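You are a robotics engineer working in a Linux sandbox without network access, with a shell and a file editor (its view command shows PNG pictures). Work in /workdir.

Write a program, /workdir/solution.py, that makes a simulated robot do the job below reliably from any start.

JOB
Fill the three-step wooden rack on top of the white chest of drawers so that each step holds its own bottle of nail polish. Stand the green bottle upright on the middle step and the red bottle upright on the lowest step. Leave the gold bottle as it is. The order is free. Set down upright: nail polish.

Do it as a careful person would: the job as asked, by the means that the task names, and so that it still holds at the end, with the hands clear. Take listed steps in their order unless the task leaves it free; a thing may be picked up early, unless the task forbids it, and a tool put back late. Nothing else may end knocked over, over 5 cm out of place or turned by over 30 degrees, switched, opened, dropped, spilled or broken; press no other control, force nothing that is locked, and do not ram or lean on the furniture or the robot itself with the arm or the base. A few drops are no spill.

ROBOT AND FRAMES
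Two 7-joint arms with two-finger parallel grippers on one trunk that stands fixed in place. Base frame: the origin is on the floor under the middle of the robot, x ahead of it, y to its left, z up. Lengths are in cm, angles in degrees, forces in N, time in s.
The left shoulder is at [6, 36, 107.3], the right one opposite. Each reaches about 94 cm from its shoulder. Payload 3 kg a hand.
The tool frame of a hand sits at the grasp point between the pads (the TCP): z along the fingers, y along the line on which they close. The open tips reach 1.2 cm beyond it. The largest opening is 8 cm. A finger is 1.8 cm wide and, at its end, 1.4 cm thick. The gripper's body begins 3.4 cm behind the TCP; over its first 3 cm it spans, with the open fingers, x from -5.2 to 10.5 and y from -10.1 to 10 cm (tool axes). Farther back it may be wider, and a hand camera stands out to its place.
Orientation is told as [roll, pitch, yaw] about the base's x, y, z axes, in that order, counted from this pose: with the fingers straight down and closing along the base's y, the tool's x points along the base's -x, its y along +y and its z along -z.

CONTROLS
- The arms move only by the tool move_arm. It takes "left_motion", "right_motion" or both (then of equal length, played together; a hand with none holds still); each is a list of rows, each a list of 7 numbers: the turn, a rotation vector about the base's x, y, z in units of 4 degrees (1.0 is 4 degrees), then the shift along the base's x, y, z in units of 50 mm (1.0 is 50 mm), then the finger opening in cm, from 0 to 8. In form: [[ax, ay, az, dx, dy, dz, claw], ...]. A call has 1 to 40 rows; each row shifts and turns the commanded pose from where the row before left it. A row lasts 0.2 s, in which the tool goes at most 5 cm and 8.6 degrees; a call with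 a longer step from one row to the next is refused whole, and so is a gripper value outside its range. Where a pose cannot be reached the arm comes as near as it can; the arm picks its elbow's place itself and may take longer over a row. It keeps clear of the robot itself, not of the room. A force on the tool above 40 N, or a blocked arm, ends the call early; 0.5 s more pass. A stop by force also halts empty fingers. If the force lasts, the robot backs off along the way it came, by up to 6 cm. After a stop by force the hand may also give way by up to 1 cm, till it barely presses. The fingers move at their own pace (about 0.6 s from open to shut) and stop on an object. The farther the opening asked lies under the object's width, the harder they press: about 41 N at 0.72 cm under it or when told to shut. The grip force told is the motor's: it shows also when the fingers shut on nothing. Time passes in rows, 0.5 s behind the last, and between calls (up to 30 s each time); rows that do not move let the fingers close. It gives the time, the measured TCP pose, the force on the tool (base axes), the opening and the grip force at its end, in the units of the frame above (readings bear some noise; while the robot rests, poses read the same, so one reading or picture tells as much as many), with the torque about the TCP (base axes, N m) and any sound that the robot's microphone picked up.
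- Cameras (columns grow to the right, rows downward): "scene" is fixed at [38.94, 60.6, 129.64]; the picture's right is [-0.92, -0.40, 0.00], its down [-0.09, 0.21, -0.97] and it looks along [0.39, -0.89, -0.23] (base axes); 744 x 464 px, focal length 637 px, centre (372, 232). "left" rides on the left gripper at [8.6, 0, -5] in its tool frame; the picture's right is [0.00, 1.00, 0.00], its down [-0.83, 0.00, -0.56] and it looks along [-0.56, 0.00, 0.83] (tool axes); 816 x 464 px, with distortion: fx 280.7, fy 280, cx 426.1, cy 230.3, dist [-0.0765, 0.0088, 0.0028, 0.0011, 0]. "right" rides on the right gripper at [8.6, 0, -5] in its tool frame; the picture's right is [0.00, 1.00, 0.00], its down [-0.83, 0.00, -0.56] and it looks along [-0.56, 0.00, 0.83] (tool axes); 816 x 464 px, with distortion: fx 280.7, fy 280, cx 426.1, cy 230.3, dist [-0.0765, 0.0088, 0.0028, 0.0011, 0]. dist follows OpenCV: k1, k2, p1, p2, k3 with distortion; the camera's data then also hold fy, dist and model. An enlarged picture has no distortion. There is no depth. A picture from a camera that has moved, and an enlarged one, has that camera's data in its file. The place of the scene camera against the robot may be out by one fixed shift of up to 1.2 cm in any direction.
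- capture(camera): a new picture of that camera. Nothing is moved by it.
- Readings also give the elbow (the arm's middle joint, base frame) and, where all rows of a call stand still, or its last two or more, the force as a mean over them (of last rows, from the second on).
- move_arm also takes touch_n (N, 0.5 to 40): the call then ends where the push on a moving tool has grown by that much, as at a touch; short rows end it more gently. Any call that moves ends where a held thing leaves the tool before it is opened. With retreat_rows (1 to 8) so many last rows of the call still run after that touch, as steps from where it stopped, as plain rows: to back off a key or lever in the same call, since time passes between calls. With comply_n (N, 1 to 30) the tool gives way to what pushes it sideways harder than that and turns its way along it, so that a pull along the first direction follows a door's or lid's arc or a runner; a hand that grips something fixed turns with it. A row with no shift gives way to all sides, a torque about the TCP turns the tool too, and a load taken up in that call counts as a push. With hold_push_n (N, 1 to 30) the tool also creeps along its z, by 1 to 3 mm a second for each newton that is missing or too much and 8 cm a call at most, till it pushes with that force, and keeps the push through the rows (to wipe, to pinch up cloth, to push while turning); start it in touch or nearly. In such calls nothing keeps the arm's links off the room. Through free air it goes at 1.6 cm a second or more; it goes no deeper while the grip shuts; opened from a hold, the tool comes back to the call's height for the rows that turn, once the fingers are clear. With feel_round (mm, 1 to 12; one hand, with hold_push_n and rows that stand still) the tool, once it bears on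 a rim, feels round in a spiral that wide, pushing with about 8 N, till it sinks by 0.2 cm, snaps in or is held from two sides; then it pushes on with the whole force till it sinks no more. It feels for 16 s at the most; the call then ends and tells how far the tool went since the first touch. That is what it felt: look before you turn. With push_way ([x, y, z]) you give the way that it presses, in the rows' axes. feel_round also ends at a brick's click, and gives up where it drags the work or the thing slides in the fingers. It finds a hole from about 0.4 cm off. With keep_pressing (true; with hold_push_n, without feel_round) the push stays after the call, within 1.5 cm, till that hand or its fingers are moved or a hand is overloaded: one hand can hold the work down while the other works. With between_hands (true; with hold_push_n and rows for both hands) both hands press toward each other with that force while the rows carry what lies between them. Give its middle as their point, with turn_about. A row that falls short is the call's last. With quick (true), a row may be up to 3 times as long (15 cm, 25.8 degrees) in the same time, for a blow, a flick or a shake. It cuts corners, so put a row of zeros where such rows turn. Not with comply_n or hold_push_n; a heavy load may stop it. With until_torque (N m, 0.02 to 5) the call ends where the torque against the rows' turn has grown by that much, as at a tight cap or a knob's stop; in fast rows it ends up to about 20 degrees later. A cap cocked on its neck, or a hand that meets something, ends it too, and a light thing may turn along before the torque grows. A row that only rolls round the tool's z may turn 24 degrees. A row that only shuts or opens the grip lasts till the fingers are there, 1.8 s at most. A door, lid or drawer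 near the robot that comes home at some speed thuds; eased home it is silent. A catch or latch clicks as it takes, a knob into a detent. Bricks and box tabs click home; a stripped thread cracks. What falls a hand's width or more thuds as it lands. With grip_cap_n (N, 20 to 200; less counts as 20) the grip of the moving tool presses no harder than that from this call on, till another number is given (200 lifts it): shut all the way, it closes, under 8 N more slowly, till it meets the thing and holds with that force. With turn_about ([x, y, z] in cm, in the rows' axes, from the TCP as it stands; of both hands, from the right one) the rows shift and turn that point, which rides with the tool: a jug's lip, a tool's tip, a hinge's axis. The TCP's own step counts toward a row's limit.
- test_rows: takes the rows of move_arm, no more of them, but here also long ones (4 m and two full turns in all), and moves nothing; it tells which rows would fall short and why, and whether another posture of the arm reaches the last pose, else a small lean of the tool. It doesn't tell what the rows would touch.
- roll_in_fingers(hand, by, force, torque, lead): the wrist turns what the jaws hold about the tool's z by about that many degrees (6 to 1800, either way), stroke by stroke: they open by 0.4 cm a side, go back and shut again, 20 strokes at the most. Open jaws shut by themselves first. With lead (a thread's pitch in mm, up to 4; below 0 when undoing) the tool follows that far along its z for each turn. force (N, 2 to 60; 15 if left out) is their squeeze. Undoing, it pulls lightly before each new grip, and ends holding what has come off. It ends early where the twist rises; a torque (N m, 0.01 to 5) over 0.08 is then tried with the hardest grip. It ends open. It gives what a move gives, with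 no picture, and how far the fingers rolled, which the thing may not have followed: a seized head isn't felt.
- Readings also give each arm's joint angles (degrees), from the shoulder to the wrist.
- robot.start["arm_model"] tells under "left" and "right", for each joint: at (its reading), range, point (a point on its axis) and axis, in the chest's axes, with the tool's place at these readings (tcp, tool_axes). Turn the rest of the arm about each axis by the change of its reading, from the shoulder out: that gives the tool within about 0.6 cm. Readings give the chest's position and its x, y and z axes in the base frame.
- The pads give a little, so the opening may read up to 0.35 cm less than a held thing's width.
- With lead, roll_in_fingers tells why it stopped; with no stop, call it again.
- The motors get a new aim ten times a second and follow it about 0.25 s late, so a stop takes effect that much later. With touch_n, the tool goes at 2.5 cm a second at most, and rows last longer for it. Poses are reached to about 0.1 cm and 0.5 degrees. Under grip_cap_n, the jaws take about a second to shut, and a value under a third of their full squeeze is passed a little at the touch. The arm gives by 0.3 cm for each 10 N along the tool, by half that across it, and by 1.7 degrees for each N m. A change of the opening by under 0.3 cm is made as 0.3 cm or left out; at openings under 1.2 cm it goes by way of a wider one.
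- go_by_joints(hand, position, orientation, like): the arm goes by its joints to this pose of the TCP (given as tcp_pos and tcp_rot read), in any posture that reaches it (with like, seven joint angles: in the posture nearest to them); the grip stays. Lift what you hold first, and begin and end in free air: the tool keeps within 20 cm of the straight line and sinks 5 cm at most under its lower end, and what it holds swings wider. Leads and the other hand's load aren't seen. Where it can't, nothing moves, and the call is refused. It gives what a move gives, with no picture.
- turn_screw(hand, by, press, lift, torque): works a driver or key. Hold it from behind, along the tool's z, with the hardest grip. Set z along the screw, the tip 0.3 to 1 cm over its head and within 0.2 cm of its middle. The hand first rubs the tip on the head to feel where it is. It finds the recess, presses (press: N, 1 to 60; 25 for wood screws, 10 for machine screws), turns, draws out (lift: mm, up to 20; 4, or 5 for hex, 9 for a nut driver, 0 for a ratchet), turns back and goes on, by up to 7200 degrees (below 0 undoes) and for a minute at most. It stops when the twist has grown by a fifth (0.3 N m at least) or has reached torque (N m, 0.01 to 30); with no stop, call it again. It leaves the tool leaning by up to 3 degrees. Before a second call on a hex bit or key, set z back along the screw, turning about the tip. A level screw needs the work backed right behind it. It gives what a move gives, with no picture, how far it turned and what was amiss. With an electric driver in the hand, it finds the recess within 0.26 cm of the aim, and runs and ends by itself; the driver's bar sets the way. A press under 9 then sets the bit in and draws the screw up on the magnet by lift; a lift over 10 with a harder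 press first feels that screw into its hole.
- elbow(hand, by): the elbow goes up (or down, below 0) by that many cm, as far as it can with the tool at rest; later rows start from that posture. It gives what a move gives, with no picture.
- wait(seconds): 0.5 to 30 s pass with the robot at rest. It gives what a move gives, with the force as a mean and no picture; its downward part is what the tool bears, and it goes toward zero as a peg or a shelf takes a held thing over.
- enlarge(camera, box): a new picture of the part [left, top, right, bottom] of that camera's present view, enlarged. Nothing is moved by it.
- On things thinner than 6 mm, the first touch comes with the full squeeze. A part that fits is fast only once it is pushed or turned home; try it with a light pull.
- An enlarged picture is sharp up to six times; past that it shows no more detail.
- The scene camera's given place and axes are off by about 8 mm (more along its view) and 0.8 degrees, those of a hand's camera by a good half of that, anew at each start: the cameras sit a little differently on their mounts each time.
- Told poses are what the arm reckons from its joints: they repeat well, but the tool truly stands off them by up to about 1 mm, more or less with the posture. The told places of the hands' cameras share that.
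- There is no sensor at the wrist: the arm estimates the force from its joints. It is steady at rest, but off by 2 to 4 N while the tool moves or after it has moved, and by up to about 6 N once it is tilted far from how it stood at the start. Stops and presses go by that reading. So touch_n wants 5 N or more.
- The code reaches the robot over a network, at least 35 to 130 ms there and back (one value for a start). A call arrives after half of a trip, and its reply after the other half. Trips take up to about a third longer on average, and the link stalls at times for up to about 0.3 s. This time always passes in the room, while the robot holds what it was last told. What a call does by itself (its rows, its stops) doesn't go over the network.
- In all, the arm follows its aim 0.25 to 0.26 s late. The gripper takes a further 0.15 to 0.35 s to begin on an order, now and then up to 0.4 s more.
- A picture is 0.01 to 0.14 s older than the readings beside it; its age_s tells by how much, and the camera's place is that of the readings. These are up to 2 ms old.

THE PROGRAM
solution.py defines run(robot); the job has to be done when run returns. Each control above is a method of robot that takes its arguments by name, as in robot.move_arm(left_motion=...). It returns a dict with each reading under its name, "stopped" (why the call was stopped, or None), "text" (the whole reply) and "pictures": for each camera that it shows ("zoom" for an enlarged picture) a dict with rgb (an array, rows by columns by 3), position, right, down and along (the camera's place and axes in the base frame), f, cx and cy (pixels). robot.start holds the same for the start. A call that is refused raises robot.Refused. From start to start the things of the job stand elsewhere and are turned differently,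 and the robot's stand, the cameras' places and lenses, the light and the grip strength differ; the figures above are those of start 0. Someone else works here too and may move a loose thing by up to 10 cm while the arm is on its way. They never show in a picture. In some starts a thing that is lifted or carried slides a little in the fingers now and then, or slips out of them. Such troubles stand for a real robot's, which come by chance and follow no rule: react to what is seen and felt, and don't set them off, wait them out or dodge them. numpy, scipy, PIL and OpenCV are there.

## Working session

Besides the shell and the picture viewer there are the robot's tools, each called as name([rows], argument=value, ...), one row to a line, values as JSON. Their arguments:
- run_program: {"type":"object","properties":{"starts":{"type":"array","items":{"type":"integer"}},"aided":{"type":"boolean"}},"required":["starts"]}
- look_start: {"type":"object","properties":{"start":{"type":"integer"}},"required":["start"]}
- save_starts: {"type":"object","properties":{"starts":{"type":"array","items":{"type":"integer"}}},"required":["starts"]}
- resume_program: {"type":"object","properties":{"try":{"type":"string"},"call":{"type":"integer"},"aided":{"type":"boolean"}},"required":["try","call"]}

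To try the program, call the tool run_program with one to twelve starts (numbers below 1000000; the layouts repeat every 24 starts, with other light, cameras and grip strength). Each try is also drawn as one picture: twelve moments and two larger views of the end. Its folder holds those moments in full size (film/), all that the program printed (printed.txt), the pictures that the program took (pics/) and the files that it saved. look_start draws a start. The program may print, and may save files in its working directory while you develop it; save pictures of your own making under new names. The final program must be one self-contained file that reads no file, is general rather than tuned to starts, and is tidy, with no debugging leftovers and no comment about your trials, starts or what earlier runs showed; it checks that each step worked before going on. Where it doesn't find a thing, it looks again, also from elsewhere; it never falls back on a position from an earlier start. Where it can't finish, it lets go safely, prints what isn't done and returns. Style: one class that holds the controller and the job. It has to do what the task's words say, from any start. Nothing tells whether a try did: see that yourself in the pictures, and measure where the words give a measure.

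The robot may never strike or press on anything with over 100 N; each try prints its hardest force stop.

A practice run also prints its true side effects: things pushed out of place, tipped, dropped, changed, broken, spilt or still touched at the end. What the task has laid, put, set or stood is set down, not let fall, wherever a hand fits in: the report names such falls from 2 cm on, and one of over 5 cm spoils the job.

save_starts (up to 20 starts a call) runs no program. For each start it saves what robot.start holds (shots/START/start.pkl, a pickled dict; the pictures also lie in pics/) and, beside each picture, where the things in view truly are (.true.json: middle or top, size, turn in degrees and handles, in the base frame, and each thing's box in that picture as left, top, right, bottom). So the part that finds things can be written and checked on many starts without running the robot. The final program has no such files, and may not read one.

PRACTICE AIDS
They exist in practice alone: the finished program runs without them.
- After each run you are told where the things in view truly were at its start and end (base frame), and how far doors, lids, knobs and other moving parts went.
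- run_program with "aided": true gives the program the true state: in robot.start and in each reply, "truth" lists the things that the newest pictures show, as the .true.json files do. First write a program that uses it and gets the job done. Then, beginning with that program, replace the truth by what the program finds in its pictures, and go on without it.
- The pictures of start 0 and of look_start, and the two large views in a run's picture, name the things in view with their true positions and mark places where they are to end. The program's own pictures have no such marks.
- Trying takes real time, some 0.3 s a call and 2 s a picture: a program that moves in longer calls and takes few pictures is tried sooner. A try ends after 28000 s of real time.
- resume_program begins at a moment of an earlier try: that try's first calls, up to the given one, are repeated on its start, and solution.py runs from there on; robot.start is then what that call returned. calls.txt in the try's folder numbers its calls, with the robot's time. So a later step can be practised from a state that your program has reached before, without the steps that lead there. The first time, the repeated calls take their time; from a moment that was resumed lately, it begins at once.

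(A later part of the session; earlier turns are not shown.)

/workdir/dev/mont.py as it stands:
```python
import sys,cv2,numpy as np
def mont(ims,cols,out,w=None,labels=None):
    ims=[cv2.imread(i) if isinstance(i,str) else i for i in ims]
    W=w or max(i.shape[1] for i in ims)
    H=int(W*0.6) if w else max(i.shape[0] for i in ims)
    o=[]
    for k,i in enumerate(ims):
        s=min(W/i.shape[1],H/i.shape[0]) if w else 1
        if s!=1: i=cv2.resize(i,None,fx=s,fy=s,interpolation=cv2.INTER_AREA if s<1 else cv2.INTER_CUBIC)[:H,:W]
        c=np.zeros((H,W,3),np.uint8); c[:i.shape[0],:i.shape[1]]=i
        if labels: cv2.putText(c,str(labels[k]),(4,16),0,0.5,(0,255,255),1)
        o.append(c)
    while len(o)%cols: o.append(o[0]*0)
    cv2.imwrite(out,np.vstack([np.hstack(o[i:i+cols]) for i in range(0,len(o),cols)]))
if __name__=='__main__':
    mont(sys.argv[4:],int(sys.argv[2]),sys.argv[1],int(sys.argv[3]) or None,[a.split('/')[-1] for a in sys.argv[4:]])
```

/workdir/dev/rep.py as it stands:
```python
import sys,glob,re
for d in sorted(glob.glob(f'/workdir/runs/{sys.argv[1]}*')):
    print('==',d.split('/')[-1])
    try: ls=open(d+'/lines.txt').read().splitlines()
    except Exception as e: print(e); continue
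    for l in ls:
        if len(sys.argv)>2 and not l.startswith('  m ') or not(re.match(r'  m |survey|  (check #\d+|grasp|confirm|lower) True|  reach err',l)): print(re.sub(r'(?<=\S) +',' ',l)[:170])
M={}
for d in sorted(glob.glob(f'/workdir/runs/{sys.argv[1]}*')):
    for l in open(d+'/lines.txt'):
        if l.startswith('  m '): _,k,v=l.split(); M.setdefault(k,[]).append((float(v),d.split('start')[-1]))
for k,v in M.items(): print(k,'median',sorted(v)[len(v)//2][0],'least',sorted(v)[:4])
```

```bash
cd /workdir/dev; python3 rep.py 018 | grep -v median
```

```text
== 018_start48
cal right True [ 0.12 0.04 0.09 -0.06]
plan green right rank 1 from [-20.1 -10.1 0. ] to [ 0.2 -8. 4.7] cost 3.7
DROP green [-2.54 -8.05 5.98]
  LOST at #28 [-2.5 -8.1 6. ]
  tri green 6 3 [-5.2 -7.5 1.2] [0. 0. 1.] err [ 0.05 -0.01 0.14] tilt 0/0
  tri red 6 6 [-21.5 12.6 0. ] [0. 0. 1.] err [0.07 0.11 0.14] tilt 0/0
plan green right rank 6 from [-5.2 -7.5 1.2] to [ 0.2 -7. 4.7] cost 8.0
  check #53 False w 1.64 [-5. -7.1 1.9] d [-0.22 -0.06 -0.64] err [-0.25 -0.03 0.7 ] tilt 1/2
  nearest [-4.8 -7.1 1.2]
plan green right rank 6 from [-4.6 -7. 1.2] to [ 0.2 -7. 4.7] cost 7.9
plan red right rank 1 from [-21.5 12.7 0. ] to [-4.8 2. 1.2] cost 3.2
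DROP red [-8.33 2.47 2.54]
  LOST at #107 [-8.3 2.5 2.6]
  unplain [(array([-10.8, 3.9, 1.4]), np.float64(0.24)), (array([-10.8, 3.8, 1.4]), np.float64(0.43))]
  unplain [(array([-10.8, 3.9, 1.4]), np.float64(0.24)), (array([-10.8, 3.8, 1.4]), np.float64(0.43)), (array([-11.9, 3.7, 0. ]), np.float64(0.23)), (array([-11.9, 3.7, 0
  tri green 6 6 [ 0.1 -6.8 4.7] [0. 0. 1.] err [0.16 0.01 0.14] tilt 0/0
  tri red 6 6 [-10.9 3.8 1.4] [-0.99 -0.17 0. ] err [0.24 0.14 0.19] tilt 92/90
plan red right rank 0 from [-10.9 3.8 1.4] LYING [-0.99 -0.17 0. ] to [-12.2 2. 0. ] cost 6.3
  check #141 False w 1.53 [-12. 2.1 2.4] d [ 0.09 0.07 -0.07] err [ 0.05 0.2 -0.37] tilt 2/3
  nearest [-12. 2.1 0. ]
plan red right rank 1 from [-12. 2.1 0. ] to [-4.8 1. 1.2] cost 1.6
calls 180 time 236 cpu 52 elbow 36
== 018_start50
cal right True [ 0.03 0.09 -0.05 0.44]
plan green right rank 0 from [-20.1 -10. 0. ] to [ 0.2 -3. 4.7] cost 2.4
DROP green [-3.07 -2.96 6.02]
  LOST at #29 [-3. -3. 6.]
  unplain [(array([-5.6, -2.8, 1.2]), np.float64(0.24)), (array([-3.4, -2.9, 2.6]), np.float64(0.48)), (array([-3.8, -2.9, 2.6]), np.float64(0.34))]
  unplain [(array([-5.6, -2.8, 1.2]), np.float64(0.24)), (array([-3.4, -2.9, 2.6]), np.float64(0.48)), (array([-3.8, -2.9, 2.6]), np.float64(0.34)), (array([-5.2, -2.9, 1
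  tri green 6 8 [-3.8 -2.8 2.6] [-1. 0.04 0. ] err [ 0.1 0.11 -0.05] tilt 90/90
  tri red 6 9 [-20.2 10.1 0. ] [0. 0. 1.] err [-0.11 0.06 0. ] tilt 0/0
plan red right rank 0 from [-20.2 10.1 0. ] to [-4.8 6. 1.2] cost 3.1
DROP red [-7.83 6.09 2.55]
  LOST at #59 [-7.8 6. 2.5]
  unplain [(array([-3.5, -2.9, 2.6]), np.float64(0.48)), (array([-5.6, -2.8, 1.2]), np.float64(0.24)), (array([-3.5, -2.9, 2.6]), np.float64(0.48)), (array([-3.8, -2.9, 2
  unplain [(array([-9.8, 6. , 1.4]), np.float64(0.31)), (array([-9.8, 6. , 1.4]), np.float64(0.39))]
  unplain [(array([-3.5, -2.9, 2.6]), np.float64(0.48)), (array([-5.6, -2.8, 1.2]), np.float64(0.24)), (array([-3.5, -2.9, 2.6]), np.float64(0.48)), (array([-3.8, -2.9, 2
  unplain [(array([-9.8, 6. , 1.4]), np.float64(0.31)), (array([-9.8, 6. , 1.4]), np.float64(0.39)), (array([-9.9, 6. , 1.4]), np.float64(0.4)), (array([-9.9, 5.9, 1.4]),
  tri green 6 14 [-3.8 -2.9 2.6] [-1. 0.04 0. ] err [ 0.09 0.13 -0.05] tilt 90/90
  tri red 6 6 [-9.9 6. 1.4] [-1. 0.05 0. ] err [0.22 0.09 0.05] tilt 92/90
plan green right rank 0 from [-3.8 -2.9 2.6] LYING [-1. 0.04 0. ] to [-12.2 -6. 0. ] cost 8.2
  check #85 False w 1.56 [-7.8 -6.2 7.4] d [-0.25 0.01 0.29] err [-0.26 0.11 0.01] tilt 90/97
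  nearest [-9.8 -6.4 1.4]
  unplain [(array([-9.4, -7.6, 1.4]), np.float64(0.24)), (array([-9.4, -7.5, 1.4]), np.float64(0.43)), (array([-9.4, -7.5, 1.4]), np.float64(0.44))]
  unplain [(array([-9.8, 6. , 1.4]), np.float64(0.3)), (array([-9.8, 6. , 1.4]), np.float64(0.3)), (array([-9.8, 6. , 1.4]), np.float64(0.4)), (array([-9.8, 6. , 1.4]), n
  unplain [(array([-9.4, -7.6, 1.4]), np.float64(0.24)), (array([-9.4, -7.5, 1.4]), np.float64(0.43)), (array([-9.4, -7.5, 1.4]), np.float64(0.44)), (array([-9.9, -7.4, 1
  unplain [(array([-9.8, 6. , 1.4]), np.float64(0.3)), (array([-9.8, 6. , 1.4]), np.float64(0.3)), (array([-9.8, 6. , 1.4]), np.float64(0.4)), (array([-9.8, 6. , 1.4]), n
  tri green 6 13 [-9.5 -7.5 1.4] [-0.99 0.13 0. ] err [ 0.16 -0.03 0.05] tilt 92/90
  tri red 6 13 [-9.9 6. 1.4] [-1. 0.05 0. ] err [0.26 0.06 0.05] tilt 92/90
plan green right rank 0 from [-9.5 -7.5 1.4] LYING [-0.99 0.13 0. ] to [-12.2 -6. 0. ] cost 8.8
  unplain [(array([-9.8, 6.1, 1.4]), np.float64(0.31)), (array([-9.8, 6.1, 1.4]), np.float64(0.31)), (array([-9.8, 6. , 1.4]), np.float64(0.4)), (array([-9.8, 6. , 1.4]),
  unplain [(array([-9.8, 6.1, 1.4]), np.float64(0.31)), (array([-9.8, 6.1, 1.4]), np.float64(0.31)), (array([-9.8, 6. , 1.4]), np.float64(0.4)), (array([-9.8, 6. , 1.4]),
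  tri green 6 12 [-12.3 -6. 0. ] [0. 0. 1.] err [0.05 0. 0. ] tilt 0/0
  tri red 6 12 [-9.9 6. 1.4] [-1. 0.05 0. ] err [0.28 0.07 0.05] tilt 92/90
plan green right rank 0 from [-12.3 -6. 0. ] to [ 0.2 -3. 4.7] cost 1.8
  unplain [(array([-9.8, 6. , 1.4]), np.float64(0.31)), (array([-9.8, 6. , 1.4]), np.float64(0.31)), (array([-9.8, 6. , 1.4]), np.float64(0.4)), (array([-9.8, 6. , 1.4]),
  unplain [(array([-9.8, 6. , 1.4]), np.float64(0.31)), (array([-9.8, 6. , 1.4]), np.float64(0.31)), (array([-9.8, 6. , 1.4]), np.float64(0.4)), (array([-9.8, 6. , 1.4]),
  tri green 6 6 [ 0.3 -2.9 4.7] [0. 0. 1.] err [0.03 0.11 0. ] tilt 0/0
  tri red 6 14 [-9.9 6. 1.4] [-1. 0.05 0. ] err [0.24 0.06 0.05] tilt 92/90
plan red right rank 0 from [-9.9 6. 1.4] LYING [-1. 0.05 0. ] to [-12.2 6. 0. ] cost 7.9
plan red right rank 0 from [-12.2 6. 0. ] to [-4.8 5. 1.2] cost 2.3
calls 240 time 356 cpu 125 elbow 38
== 018_start57
cal right True [0.11 0.05 0.03 0.13]
plan green right rank 0 from [-20.1 -10. 0. ] to [ 0.2 -3. 4.7] cost 2.4
STOP move_arm stopped in row 4 (right hand): the held thing left the tool; the comma
  MOVE failed #24 [-0.01 -0.03 -0.04] stopped in row 4 (right hand): the held thing left the tool; the commanded pose is now the measured one [14.8, 39.0, 8.1, 82.4, -28.
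DROP green [-3. -2.91 6.03]
  LOST at #29 [-3. -2.9 6. ]
  tri green 6 6 [-9.6 -3.1 0. ] [0. 0. 1.] err [0.04 0.03 0.08] tilt 0/0
  tri red 6 9 [-20.2 10. 0. ] [0. 0. 1.] err [-0.01 0.07 0.08] tilt 0/0
plan green right rank 0 from [-9.6 -3.1 0. ] to [ 0.2 -3. 4.7] cost 1.4
plan red right rank 0 from [-20.2 10. 0. ] to [-4.8 5. 1.2] cost 2.9
DROP red [-8.12 4.97 2.43]
  LOST at #87 [-8.1 5. 2.5]
  unplain [(array([-11.4, 5.3, 1.4]), np.float64(0.44))]
  unplain [(array([-11.4, 5.3, 1.4]), np.float64(0.44)), (array([-14.2, 5.2, 1.4]), np.float64(0.29)), (array([-14.2, 5.2, 1.4]), np.float64(0.27))]
  tri green 6 6 [ 0.3 -2.8 4.7] [0. 0. 1.] err [0.13 0.07 0.08] tilt 0/0
  tri red 6 4 [-11.4 5.3 1.4] [-1. -0.02 0. ] err [0.41 0.06 0.13] tilt 92/90
plan red right rank 0 from [-11.4 5.3 1.4] LYING [-1. -0.02 0. ] to [-12.2 6. 0. ] cost 7.2
  check #111 False w 1.25 [-15.1 5.3 1.4] d [-3.81 -0.01 -5.75] err [ 2. -0.53 0.69] tilt 0/47
  nearest None
STOP move_arm stopped in row 1 (right hand): the held thing left the tool; the comma
  lower False gap 0.32 [-15.15 5.29 1.35] [60.6, 30.8, -36.8, 106.2, -55.3, 9.1, -93.7]
  tri green 6 6 [ 0.2 -2.8 4.7] [0. 0. 1.] err [0.13 0.09 0.08] tilt 0/0
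  tri red 6 6 [-19.4 6.1 0. ] [0. 0. 1.] err [0.02 0. 0.08] tilt 0/0
plan red right rank 0 from [-19.4 6.1 0. ] to [-4.8 5. 1.2] cost 2.4
calls 154 time 215 cpu 67 elbow 36
== 018_start83
cal right True [ 0.1 0.1 -0.03 0.09]
plan green right rank 1 from [-20.1 -10.1 0. ] to [ 0.2 -6. 4.7] cost 3.3
DROP green [-2.32 -6.01 6. ]
  LOST at #28 [-2.3 -6. 6. ]
  unplain [(array([-1.4, -5.9, 4.7]), np.float64(0.32))]
  unplain [(array([-1.4, -5.9, 4.7]), np.float64(0.32)), (array([-1.6, -7.1, 6.1]), np.float64(0.25))]
  tri green 6 3 [-2.2 -5.9 5.4] [ 0.41 -0.01 0.91] err [-0.1 0.17 0.16] tilt 23/24
  tri red 6 9 [-20.2 9.9 0. ] [0. 0. 1.] err [-0.1 0.1 0.02] tilt 0/0
plan green right rank 6 from [-2.2 -5.9 5.4] to [ 0.2 -3. 4.7] cost 5.4
  check #53 False w 1.57 [-2.5 -6.5 8.1] d [-0.33 -0.52 1.3 ] err [-0.37 -0.44 1.42] tilt 1/4
  nearest [ 0.2 -6.5 4.7]
  unplain [(array([-7.9, -4.9, 1.4]), np.float64(0.45)), (array([-7.9, -4.9, 1.4]), np.float64(0.46))]
  unplain [(array([-7.9, -4.9, 1.4]), np.float64(0.45)), (array([-7.9, -4.9, 1.4]), np.float64(0.46)), (array([-9.6, -5.1, 0. ]), np.float64(0.24)), (array([-8.6, -5. , 1
  tri green 6 9 [-8. -4.9 1.4] [-0.97 -0.26 0. ] err [0.26 0.23 0.07] tilt 92/90
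  tri red 6 6 [-21.7 13.7 0. ] [0. 0. 1.] err [-0.13 0.12 0.02] tilt 0/0
plan red right rank 1 from [-21.7 13.7 0. ] to [-4.8 4. 1.2] cost 3.5
DROP red [-7.22 4.42 2.44]
  LOST at #94 [-7.2 4.4 2.5]
  unplain [(array([-7.9, -4.9, 1.4]), np.float64(0.34)), (array([-9.4, -5. , 0. ]), np.float64(0.28)), (array([-7.9, -4.9, 1.4]), np.float64(0.34)), (array([-8. , -4.9, 1
  unplain [(array([-6.5, 4.6, 1.2]), np.float64(0.26)), (array([-6.5, 2.9, 2.6]), np.float64(0.23))]
  unplain [(array([-7.9, -4.9, 1.4]), np.float64(0.34)), (array([-9.4, -5. , 0. ]), np.float64(0.28)), (array([-7.9, -4.9, 1.4]), np.float64(0.34)), (array([-8. , -4.9, 1
  unplain [(array([-6.5, 4.6, 1.2]), np.float64(0.26)), (array([-6.5, 2.9, 2.6]), np.float64(0.23))]
  tri green 6 18 [-8. -4.9 1.4] [-0.97 -0.26 0. ] err [0.25 0.22 0.07] tilt 92/90
  tri red 6 4 [-7.3 4.4 1.8] [0.42 0.09 0.9 ] err [-0.2 0.14 -0.01] tilt 21/25
plan red right rank 6 from [-7.3 4.4 1.8] to [-4.8 3. 1.2] cost 7.4
  check #122 False w 1.65 [-9.5 3.1 2.9] d [0.74 0.11 0.31] err [ 0.08 -0.02 0.07] tilt 5/6
  nearest [-10.2 3.1 0. ]
  unplain [(array([-7.9, -4.9, 1.4]), np.float64(0.34)), (array([-9.4, -5. , 0. ]), np.float64(0.27)), (array([-7.9, -4.9, 1.4]), np.float64(0.34)), (array([-8. , -4.9, 1
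  unplain [(array([-7.9, -4.9, 1.4]), np.float64(0.34)), (array([-9.4, -5. , 0. ]), np.float64(0.27)), (array([-7.9, -4.9, 1.4]), np.float64(0.34)), (array([-8. , -4.9, 1
  tri green 6 18 [-8. -4.9 1.4] [-0.97 -0.26 0. ] err [0.21 0.2 0.07] tilt 92/90
  tri red 6 14 [-10.3 3.2 0. ] [0. 0. 1.] err [-0.03 0.12 0.02] tilt 0/0
plan red right rank 1 from [-10.3 3.2 0. ] to [-4.8 3. 1.2] cost 1.9
  unplain [(array([-8. , -4.9, 1.4]), np.float64(0.33)), (array([-9.5, -5. , 0. ]), np.float64(0.29)), (array([-8. , -4.9, 1.4]), np.float64(0.33)), (array([-8. , -4.9, 1
  unplain [(array([-8. , -4.9, 1.4]), np.float64(0.33)), (array([-9.5, -5. , 0. ]), np.float64(0.29)), (array([-8. , -4.9, 1.4]), np.float64(0.33)), (array([-8. , -4.9, 1
  tri green 6 18 [-8. -4.9 1.4] [-0.97 -0.26 0. ] err [0.22 0.19 0.07] tilt 92/90
  tri red 6 7 [-4.9 2.9 1.2] [0. 0. 1.] err [0. 0.17 0.02] tilt 0/0
plan green right rank 0 from [-8. -4.9 1.4] LYING [-0.97 -0.26 0. ] to [-12.2 -6. 0. ] cost 8.2
  check #191 False w 1.54 [-12.7 -6.1 2.7] d [-0.49 -0.16 0.26] err [-0.1 -0.1 0.33] tilt 2/11
  nearest None
plan green right rank 6 from [-12.1 -5.9 0. ] to [ 0.2 -6. 4.7] cost 9.6
calls 230 time 333 cpu 112 elbow 36
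```

```bash
cd /workdir/dev; for r in 009 012 015 016 017; do python3 rep.py $r | grep -E "^==|check|LOST|STOP" ; done | awk '/^==/{h=$0; next} {print substr(h,4), $0}' | cut -c1-150; cat showlog.py; cat /workdir/runs/018_start83/calls.txt | sed -n 44,66p | cut -c1-220
```

```text
009_start4   check #54 False w 1.73 [-20.7 9.6 -0.2] d [-0.32 -0.16 -1.38] err [-0.21 -0.21 -0.21] tilt 0/1
009_start4   check #77 False w 1.53 [-16.1 7.2 -0.1] d [-0.88 -0.2 -1.47] err [-0.29 -0.07 -0.15] tilt 3/4
009_start4   check #98 False w 1.67 [-16.2 7.2 -0.1] d [-0.34 -0.04 -1.42] err [-0.32 -0.02 -0.16] tilt 0/1
009_start7   check #22 False w 1.58 [-17.7 -7.7 -0.3] d [-0.85 0. -1.52] err [-0.43 -0.1 -0.3 ] tilt 0/1
009_start7   check #77 False w 1.55 [-15.8 7.3 0.6] d [-0.58 -0.1 -0.7 ] err [ 0. -0.18 0.61] tilt 1/6
015_start100   check #20 False w 1.56 [-20.6 -10.2 0.3] d [-0.57 0.02 -0.99] err [-0.21 -0.01 0.24] tilt 0/5
015_start100   check #45 False w 1.56 [-14.6 -5.4 -0.3] d [-1.04 -0.01 -1.6 ] err [-0.59 0.05 -0.35] tilt 0/2
015_start100   check #47 False w 1.44 [-14.4 -5.4 -0.2] d [ 0.21 0.01 -1.6 ] err [-0.43 -0.12 -0.25] tilt 1/2
015_start104   check #22 False w 1.5 [-16.2 -10. 0.6] d [-0.99 -0.07 -0.66] err [-0.01 0.04 0.6 ] tilt 0/1
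015_start105   check #20 False w 1.5 [-20.5 -10. -0.1] d [-0.32 0.03 -1.43] err [-0.26 0.13 -0.17] tilt 0/2
015_start54   check #22 False w 1.54 [-17.5 -7.4 0.1] d [-0.57 0.08 -1.16] err [-0.25 0.06 0.01] tilt 0/3
015_start54   check #75 False w 1.54 [-20.6 9.8 -0.1] d [-0.26 -0.05 -1.39] err [-0.31 -0.01 -0.22] tilt 1/1
015_start54   check #96 False w 1.61 [-20.8 9.7 0.1] d [-0.46 -0.18 -1.23] err [-0.31 -0.05 -0.06] tilt 0/3
015_start82   check #20 False w 1.62 [-20.2 -10. -0. ] d [-0.17 0.08 -1.35] err [-0.11 0.06 -0.09] tilt 0/0
015_start98   check #20 False w 1.6 [-20.6 -10. -0.1] d [-0.45 0.03 -1.37] err [-0.34 0.15 -0.13] tilt 1/3
015_start98   check #45 False w 1.55 [-14.4 -5.4 -0.3] d [-0.94 -0.03 -1.58] err [-0.51 0.09 -0.33] tilt 0/2
016_start24   check #20 False w 1.51 [-20.2 -10.1 -0. ] d [-0.13 -0.01 -1.35] err [-0.13 0.07 -0.13] tilt 0/0
016_start24   check #22 False w 1.46 [-20.1 -10.2 -0.3] d [ 0.1 -0.02 -1.62] err [-0.18 -0.07 -0.41] tilt 0/1
016_start24 STOP move_arm stopped in row 2 (right hand): the held thing left the tool; the comma
016_start24   LOST at #23 [-20.1 -10.2 1.3]
017_start28   check #40 False w 1.55 [-14.5 -5.5 -0.3] d [-0.94 -0.02 -1.59] err [-0.55 -0.08 -0.49] tilt 0/2
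017_start28   check #61 False w 1.52 [-14.2 -5.6 0.1] d [-0.35 -0. -1.29] err [-0.19 -0.14 -0.05] tilt 0/2
017_start28   check #112 False w 1.64 [-20.5 9.6 -0.1] d [-0.29 -0.09 -1.35] err [-0.31 -0.17 -0.3 ] tilt 0/1
import sys
from data import *
from mont import mont
J,L=load(sys.argv[1])
if len(sys.argv)==2: print([(i,r['n'],r['tag'][:8]) for i,r in enumerate(L)]); sys.exit()
idx=[int(a) for a in sys.argv[4:]] or range(len(L))
mont([L[i]['pic']['rgb'][:,:,::-1].copy() for i in idx],int(sys.argv[2]),'/workdir/pics/a.png',int(sys.argv[3]) or None,[f"{i} #{L[i]['n']} {L[i]['tag']}" for i in idx])
44 66.2 s enlarge
45 67.8 s move_arm
46 67.8 s enlarge
47 70.9 s move_arm
48 70.9 s enlarge
49 72.8 s move_arm
50 72.9 s enlarge
51 73.1 s enlarge
52 75.6 s move_arm
53 75.6 s enlarge
54 76.2 s enlarge
55 77.3 s move_arm
56 77.3 s enlarge
57 78.8 s move_arm
58 78.8 s enlarge
59 80.7 s move_arm
60 80.8 s enlarge
61 82.7 s move_arm
62 82.8 s enlarge
63 86.0 s move_arm
64 87.8 s move_arm
65 89.1 s move_arm
66 90.3 s move_arm
```

View /workdir/runs/018_start48/film.png

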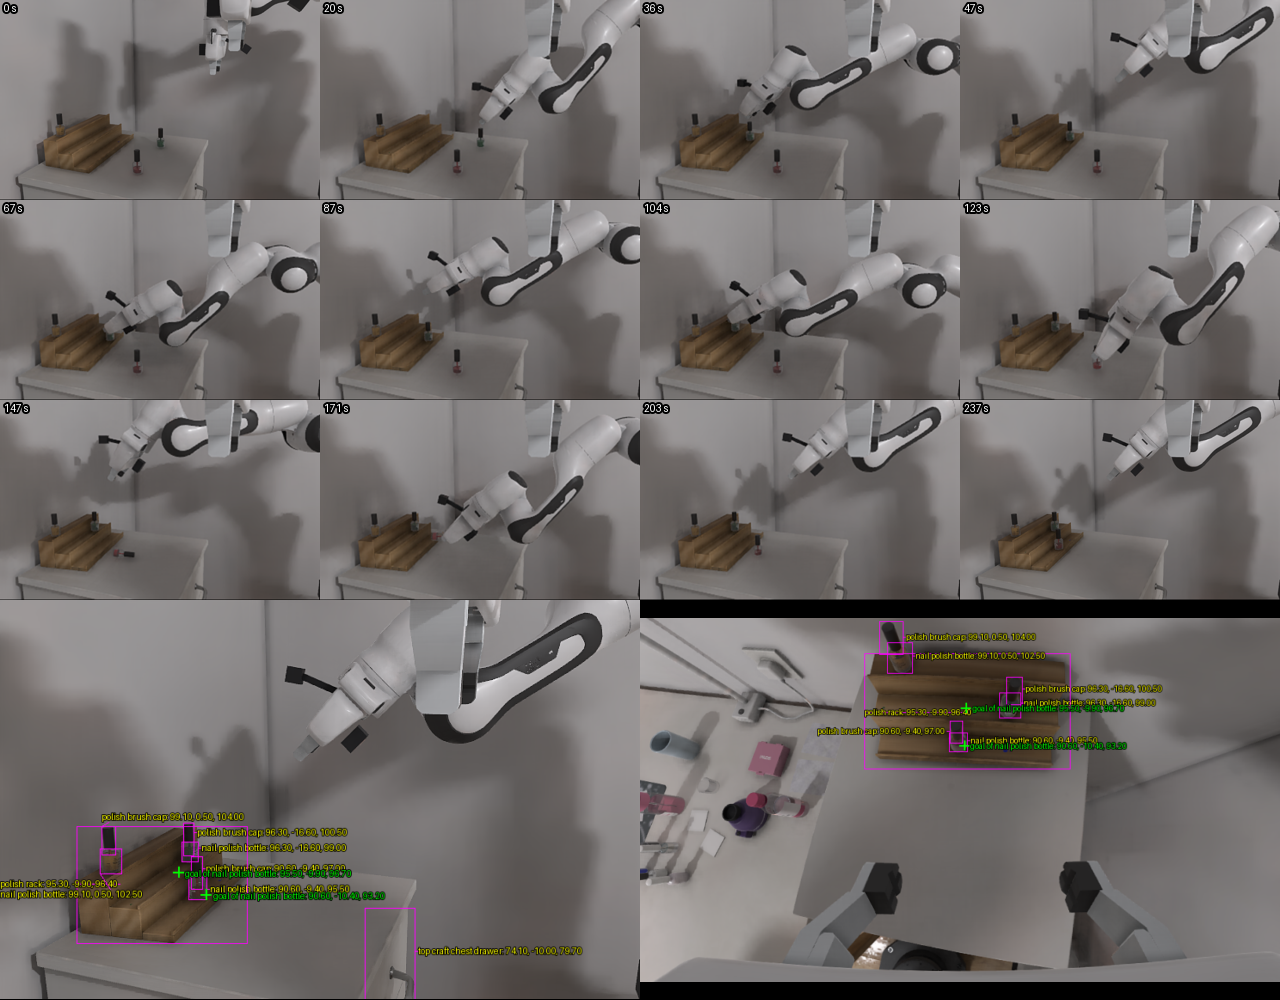

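```bash
cd /workdir/dev; cat data.py; cat ov.py; python3 rep.py 018_start83 all | sed -n 1,40p | grep -v unplain | cut -c1-160; python3 showlog.py 018_start83 | cut -c1-900
```

```text
import pickle,numpy as np,glob,cv2
from types import SimpleNamespace as NS
import core
np.set_printoptions(precision=2,suppress=True,linewidth=200)
def load(run):
    st,L=pickle.load(open(f'/workdir/runs/{run}/log.pkl','rb'))
    J=core.PolishRackJob(NS(start=st))
    for r in L: r['pic']=dict(r['pic'],rgb=cv2.imdecode(r['pic']['rgb'],1))
    m=[t for r in [st]+L for t in r.get('truth',[]) if 'middle' in t['name']]
    if m: m=m[0]['top']; J.true_rack=np.array([m[0]-0.2,m[1],92.,0.])
    return J,L
def view(J,r,keep=False):
    J.reading=r['state']; J.hand=r['hand']; J.colour=r['colour']
    if not keep:
        a=J.arms[J.hand]; a.eye,a.eye_axes=r['eye']; J.rack=None if r['rack'] is None else r['rack'].copy()
    J.held=r['held'] and NS(**r['held']); J.bottles={c:NS(**b) for c,b in r['bottles'].items()}
    v=J.view(r['pic'],J.hand); v.rgb=r['pic']['rgb']; return v
def truebottle(r,near):
    bs=[t for t in r['truth'] if t['name']=='nail polish bottle']; cs=[t for t in r['truth'] if t['name']=='polish brush cap']
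    if not bs: return None
    b=min(bs,key=lambda t:np.linalg.norm(np.array(t['centre'])-near)); c=np.array(b['centre'])
    u=core.UP
    if b['tilt']>4 and cs:
        k=min(cs,key=lambda t:np.linalg.norm(np.array(t['centre'])-c)); u=np.array(k['centre'])-c; u/=np.linalg.norm(u)
    return core.PolishRackJob.bottle(c-2.35*u,u)
from data import *
from mont import mont
def draw(J,v,im,b,col,parts=(core.GLASS,core.POLISH,core.CAP)):
    F=J.frame(b.axis,np.array([.3,.5,.1])); a=np.linspace(0,2*np.pi,40)
    for r,lo,hi in parts:
        for h in(lo,hi):
            P=b.foot+np.c_[h+0*a,r*np.cos(a),r*np.sin(a)]@F.T
            cv2.polylines(im,[np.int32(J.project(v,P)[0]*8)],True,col,1,cv2.LINE_AA,3)
def bright(v): return np.ascontiguousarray(np.clip(v.rgb[:,:,::-1]*(170/np.percentile(v.rgb,90)),0,255).astype(np.uint8))
if __name__=='__main__':
    import sys
    ims=[];lab=[]
    for a in sys.argv[2:]:
        run,ns=a.split(':'); J,L=load(run)
        for n in ns.split(','):
            r=[r for r in L if r['n']==int(n)][0]; v=view(J,r); im=bright(v); b=truebottle(r,J.pose()[0])
            if sys.argv[1]=='1': draw(J,v,im,b,(0,255,255))
            ims.append(im[:,180:636]); lab.append(f'{n} w{J.width()} t{J.angle(b.axis,core.UP):.0f} {(b.foot-J.pose()[0]).round(1)}')
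    mont(ims,4,'/workdir/pics/a.png',None,lab)
== 018_start83
cal right True [ 0.1 0.1 -0.03 0.09]
survey #10 t12 right True [ 0.1 0.1 -0.03 0.09] green [-20.1 -10.1 0. ] m0.59 err [ 0.01 -0.04 0.02] tilt 0/0; red [-20.1 10. 0. ] m0.60 err [-0.06 0.11 0.02] t
plan green right rank 1 from [-20.1 -10.1 0. ] to [ 0.2 -6. 4.7] cost 3.3
  reach err [-0.03 -0.05 0.02] tilt 0/0 [27.7, 21.4, -18.3, 120.2, -36.6, 2.3, -130.8]
  grasp True 1.54 err [-0.03 -0.05 -0.08] tilt 0/0 seen err [-0.21 -0.06 -0.04] tilt 0/1
DROP green [-2.32 -6.01 6. ]
  LOST at #28 [-2.3 -6. 6. ]
  tri green 6 3 [-2.2 -5.9 5.4] [ 0.41 -0.01 0.91] err [-0.1 0.17 0.16] tilt 23/24
  tri red 6 9 [-20.2 9.9 0. ] [0. 0. 1.] err [-0.1 0.1 0.02] tilt 0/0
survey #42 t55 right True [ 0.14 0.2 -0.03 0.02] green [-2.2 -5.9 5.4] m0.24 err [-0.1 0.17 0.16] tilt 23/24; red [-20.2 9.9 0. ] m0.57 err [-0.1 0.1 0.02] tilt
plan green right rank 6 from [-2.2 -5.9 5.4] to [ 0.2 -3. 4.7] cost 5.4
  reach err [-0.16 0.05 0.16] tilt 23/24 [13.5, 53.6, -0.1, 56.2, -5.0, 36.0, -167.6]
  grasp True 1.57 err [-0.16 -0.09 0.16] tilt 23/24 seen err [-0.12 -0.61 0.66] tilt 23/25
  confirm True [-0.02 -0.03 -0.03 0.14]
  check #53 False w 1.57 [-2.5 -6.5 8.1] d [-0.33 -0.52 1.3 ] err [-0.37 -0.44 1.42] tilt 1/4
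  nearest [ 0.2 -6.5 4.7]
  confirm True [-0.08 0.08 -0.03 0.14]
  check #56 True w 1.57 [-2.5 -6.6 9.4] d [0. 0. 0.] err [-0.39 -0.63 1.41] tilt 5/0
  check #58 True w 1.57 [-4.8 -6.5 9.4] d [0. 0. 0.] err [-0.43 -0.56 1.33] tilt 5/0
  check #60 True w 1.57 [-4.9 -6.5 6. ] d [0. 0. 0.] err [-0.44 -0.57 1.32] tilt 5/0
  check #62 True w 1.54 [ 0.2 -6.6 6. ] d [0. 0. 0.] err [-0.09 -0.49 1.39] tilt 3/0
  lower True gap -0.79 [ 0.17 -6.47 3.92] [25.6, 56.7, -21.4, 72.5, -8.7, -8.8, -152.0]
  tri green 6 9 [-8. -4.9 1.4] [-0.97 -0.26 0. ] err [0.26 0.23 0.07] tilt 92/90
  tri red 6 6 [-21.7 13.7 0. ] [0. 0. 1.] err [-0.13 0.12 0.02] tilt 0/0
survey #77 t103 right True [ 0.12 0.2 -0.03 9.04] green [-8. -4.9 1.4] [-0.97 -0.26 0. ] m0.47 err [0.26 0.23 0.07] tilt 92/90; red [-21.7 13.7 0. ] m0.57 err [
plan red right rank 1 from [-21.7 13.7 0. ] to [-4.8 4. 1.2] cost 3.5
  reach err [-0.04 -0.04 0.02] tilt 0/0 [41.7, 31.4, -15.4, 105.2, -14.7, 7.7, -150.0]
  grasp True 1.63 err [-0.04 -0.04 0.02] tilt 0/0 seen err [-0.16 -0.07 0.08] tilt 0/1
DROP red [-7.22 4.42 2.44]
  LOST at #94 [-7.2 4.4 2.5]
  tri green 6 18 [-8. -4.9 1.4] [-0.97 -0.26 0. ] err [0.25 0.22 0.07] tilt 92/90
[(0, 3, 'viewpoin'), (1, 4, 'fit_pads'), (2, 5, 'calibrat'), (3, 7, 'calibrat'), (4, 9, 'survey'), (5, 10, 'survey'), (6, 12, 'reach_fo'), (7, 14, 'reach_fo'), (8, 16, 'see_betw'), (9, 18, 'see_betw'), (10, 34, 'viewpoin'), (11, 35, 'survey'), (12, 36, 'survey'), (13, 38, 'survey'), (14, 39, 'survey'), (15, 41, 'survey'), (16, 42, 'survey'), (17, 44, 'reach_fo'), (18, 46, 'reach_fo'), (19, 48, 'see_betw'), (20, 50, 'see_betw'), (21, 51, 'confirm_'), (22, 53, 'see_slip'), (23, 54, 'confirm_'), (24, 56, 'see_slip'), (25, 58, 'see_slip'), (26, 60, 'see_slip'), (27, 62, 'see_slip'), (28, 69, 'viewpoin'), (29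, 70, 'survey'), (30, 71, 'survey'), (31, 73, 'survey'), (32, 74, 'survey'), (33, 76, 'survey'), (34, 77, 'survey'), (35, 79, 'reach_fo'), (36, 81, 'reach_fo'), (37, 83, 'see_betw'), (38, 85, 'see_betw'), (39, 100, 'viewpoin'), (40, 101, 'survey'), (41, 102, 'survey'), (42, 104, 'survey')
```

```bash
cd /workdir/dev; python3 ov.py 1 018_start83:48,50,53,60 018_start48:48,50,53,55; grep -n "  m " /workdir/runs/018_start83/lines.txt | sed -n 14,30p | tr '\n' ' '; echo; python3 rep.py 018_start48 all | sed -n 8,30p | grep -v unplain | cut -c1-140
```

```text
22:  m plain 0.61 24:  m plain 0.61 29:  m reach 0.46 30:  m reach 0.44 31:  m between 0.45 32:  m betweenmiss -0.49 34:  m between 0.19 35:  m betweenmiss -0.74 37:  m confirm 0.59 39:  m slip 0.32 42:  m confirm 0.55 44:  m slip 0.33 46:  m slip 0.33 48:  m slip 0.32 50:  m slip 0.35 53:  m rack 0.52 55:  m plain 0.62 
  LOST at #28 [-2.5 -8.1 6. ]
  tri green 6 3 [-5.2 -7.5 1.2] [0. 0. 1.] err [ 0.05 -0.01 0.14] tilt 0/0
  tri red 6 6 [-21.5 12.6 0. ] [0. 0. 1.] err [0.07 0.11 0.14] tilt 0/0
survey #42 t54 right True [0.3 0.02 0.09 6.87] green [-5.2 -7.5 1.2] m0.34 err [ 0.05 -0.01 0.14] tilt 0/0; red [-21.5 12.6 0. ] m0.60 err [
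plan green right rank 6 from [-5.2 -7.5 1.2] to [ 0.2 -7. 4.7] cost 8.0
  reach err [-0.09 0.01 0.14] tilt 0/0 [21.2, 52.8, -16.5, 77.2, -18.4, -7.0, -147.1]
  grasp True 1.55 err [-0.09 0.06 0.04] tilt 0/0 seen err [-0.19 -0.01 0.21] tilt 0/1
  confirm True [-0. 0.09 0.09 6.99]
  check #53 False w 1.64 [-5. -7.1 1.9] d [-0.22 -0.06 -0.64] err [-0.25 -0.03 0.7 ] tilt 1/2
  nearest [-4.8 -7.1 1.2]
  confirm True [0.04 0.04 0.09 6.9 ]
  check #56 True w 1.49 [-4.9 -7. 2.5] d [0. 0. 0.] err [-0.27 -0.04 0.65] tilt 2/0
  lower True gap 0.62 [-4.86 -6.99 1.83] [22.4, 52.9, -18.3, 76.2, -19.0, -7.3, -145.3]
survey #66 t83 right True [0.3 0.08 0.09 6.97] green [-4.6 -7. 1.2] m0.33 err [0.14 0.07 0.14] tilt 0/0; red [-21.5 12.7 0. ] m0.62 err [0.0
plan green right rank 6 from [-4.6 -7. 1.2] to [ 0.2 -7. 4.7] cost 7.9
  reach err [-0.05 0.08 0.14] tilt 0/0 [21.9, 54.1, -16.9, 75.2, -15.2, -5.7, -150.1]
  grasp True 1.53 err [-0.05 0.03 0.04] tilt 0/0 seen err [-0.17 0.04 0.25] tilt 0/2
  confirm True [0.01 0.09 0.09 6.96]
  check #77 True w 1.53 [-4.8 -7. 2.5] d [0. 0. 0.] err [-0.05 0.08 0.11] tilt 0/0
  check #79 True w 1.53 [-4.8 -7.1 6. ] d [0. 0. 0.] err [-0.06 -0.04 0.01] tilt 0/0
  check #81 True w 1.53 [ 0.2 -6.9 6.1] d [0. 0. 0.] err [-0.03 0.02 0.1 ] tilt 0/0
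  lower True gap 0.00 [ 0.21 -6.9 4.7 ] [16.0, 62.7, -8.9, 52.7, -12.0, 7.6, -158.1]
survey #90 t112 right True [0.28 0.04 0.09 6.96] green [ 0.2 -6.8 4.7] m0.32 err [ 0.17 -0.01 0.14] tilt 0/0; red [-21.5 12.7 0. ] m0.62 errTraceback (most recent call last):
  File "/workdir/dev/ov.py", line 16, in <module>
    r=[r for r in L if r['n']==int(n)][0]; v=view(J,r); im=bright(v); b=truebottle(r,J.pose()[0])
      ~~~~~~~~~~~~~~~~~~~~~~~~~~~~~~~~^^^
IndexError: list index out of range
```

View /workdir/pics/a.png

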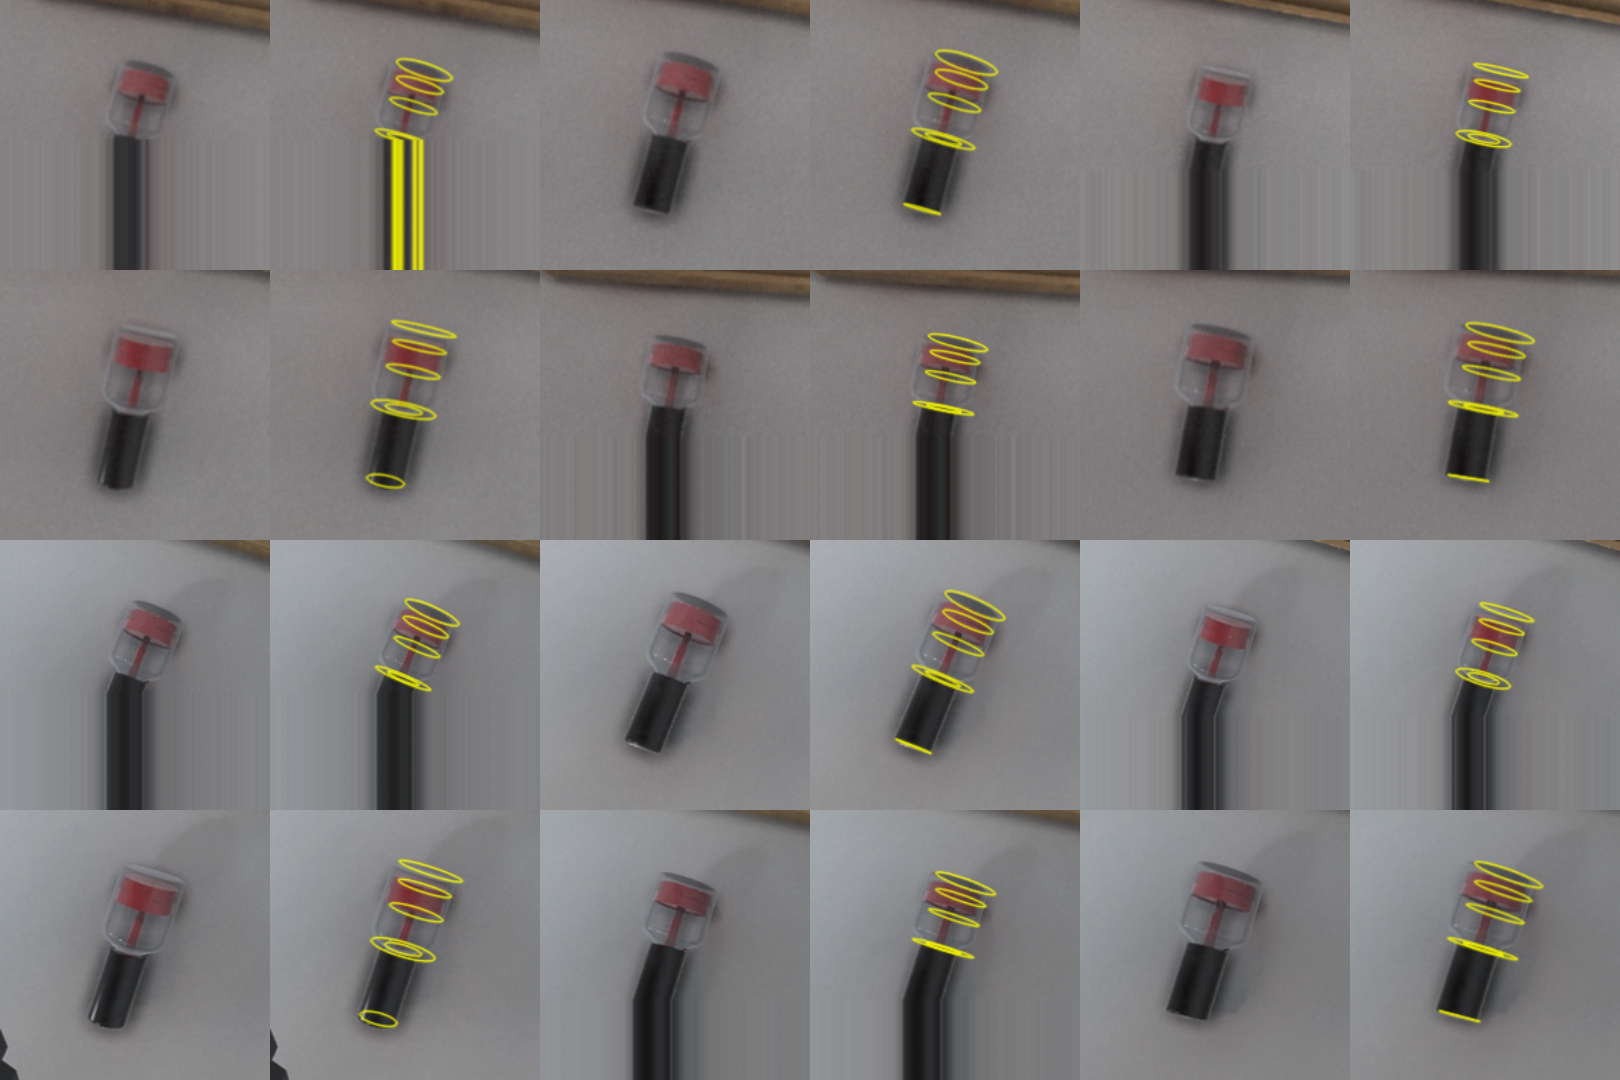

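```bash
cd /workdir/dev; python3 ov.py 1 018_start83:48,50,53,60 018_start48:48,50,53,56
```

```text
(no output)
```

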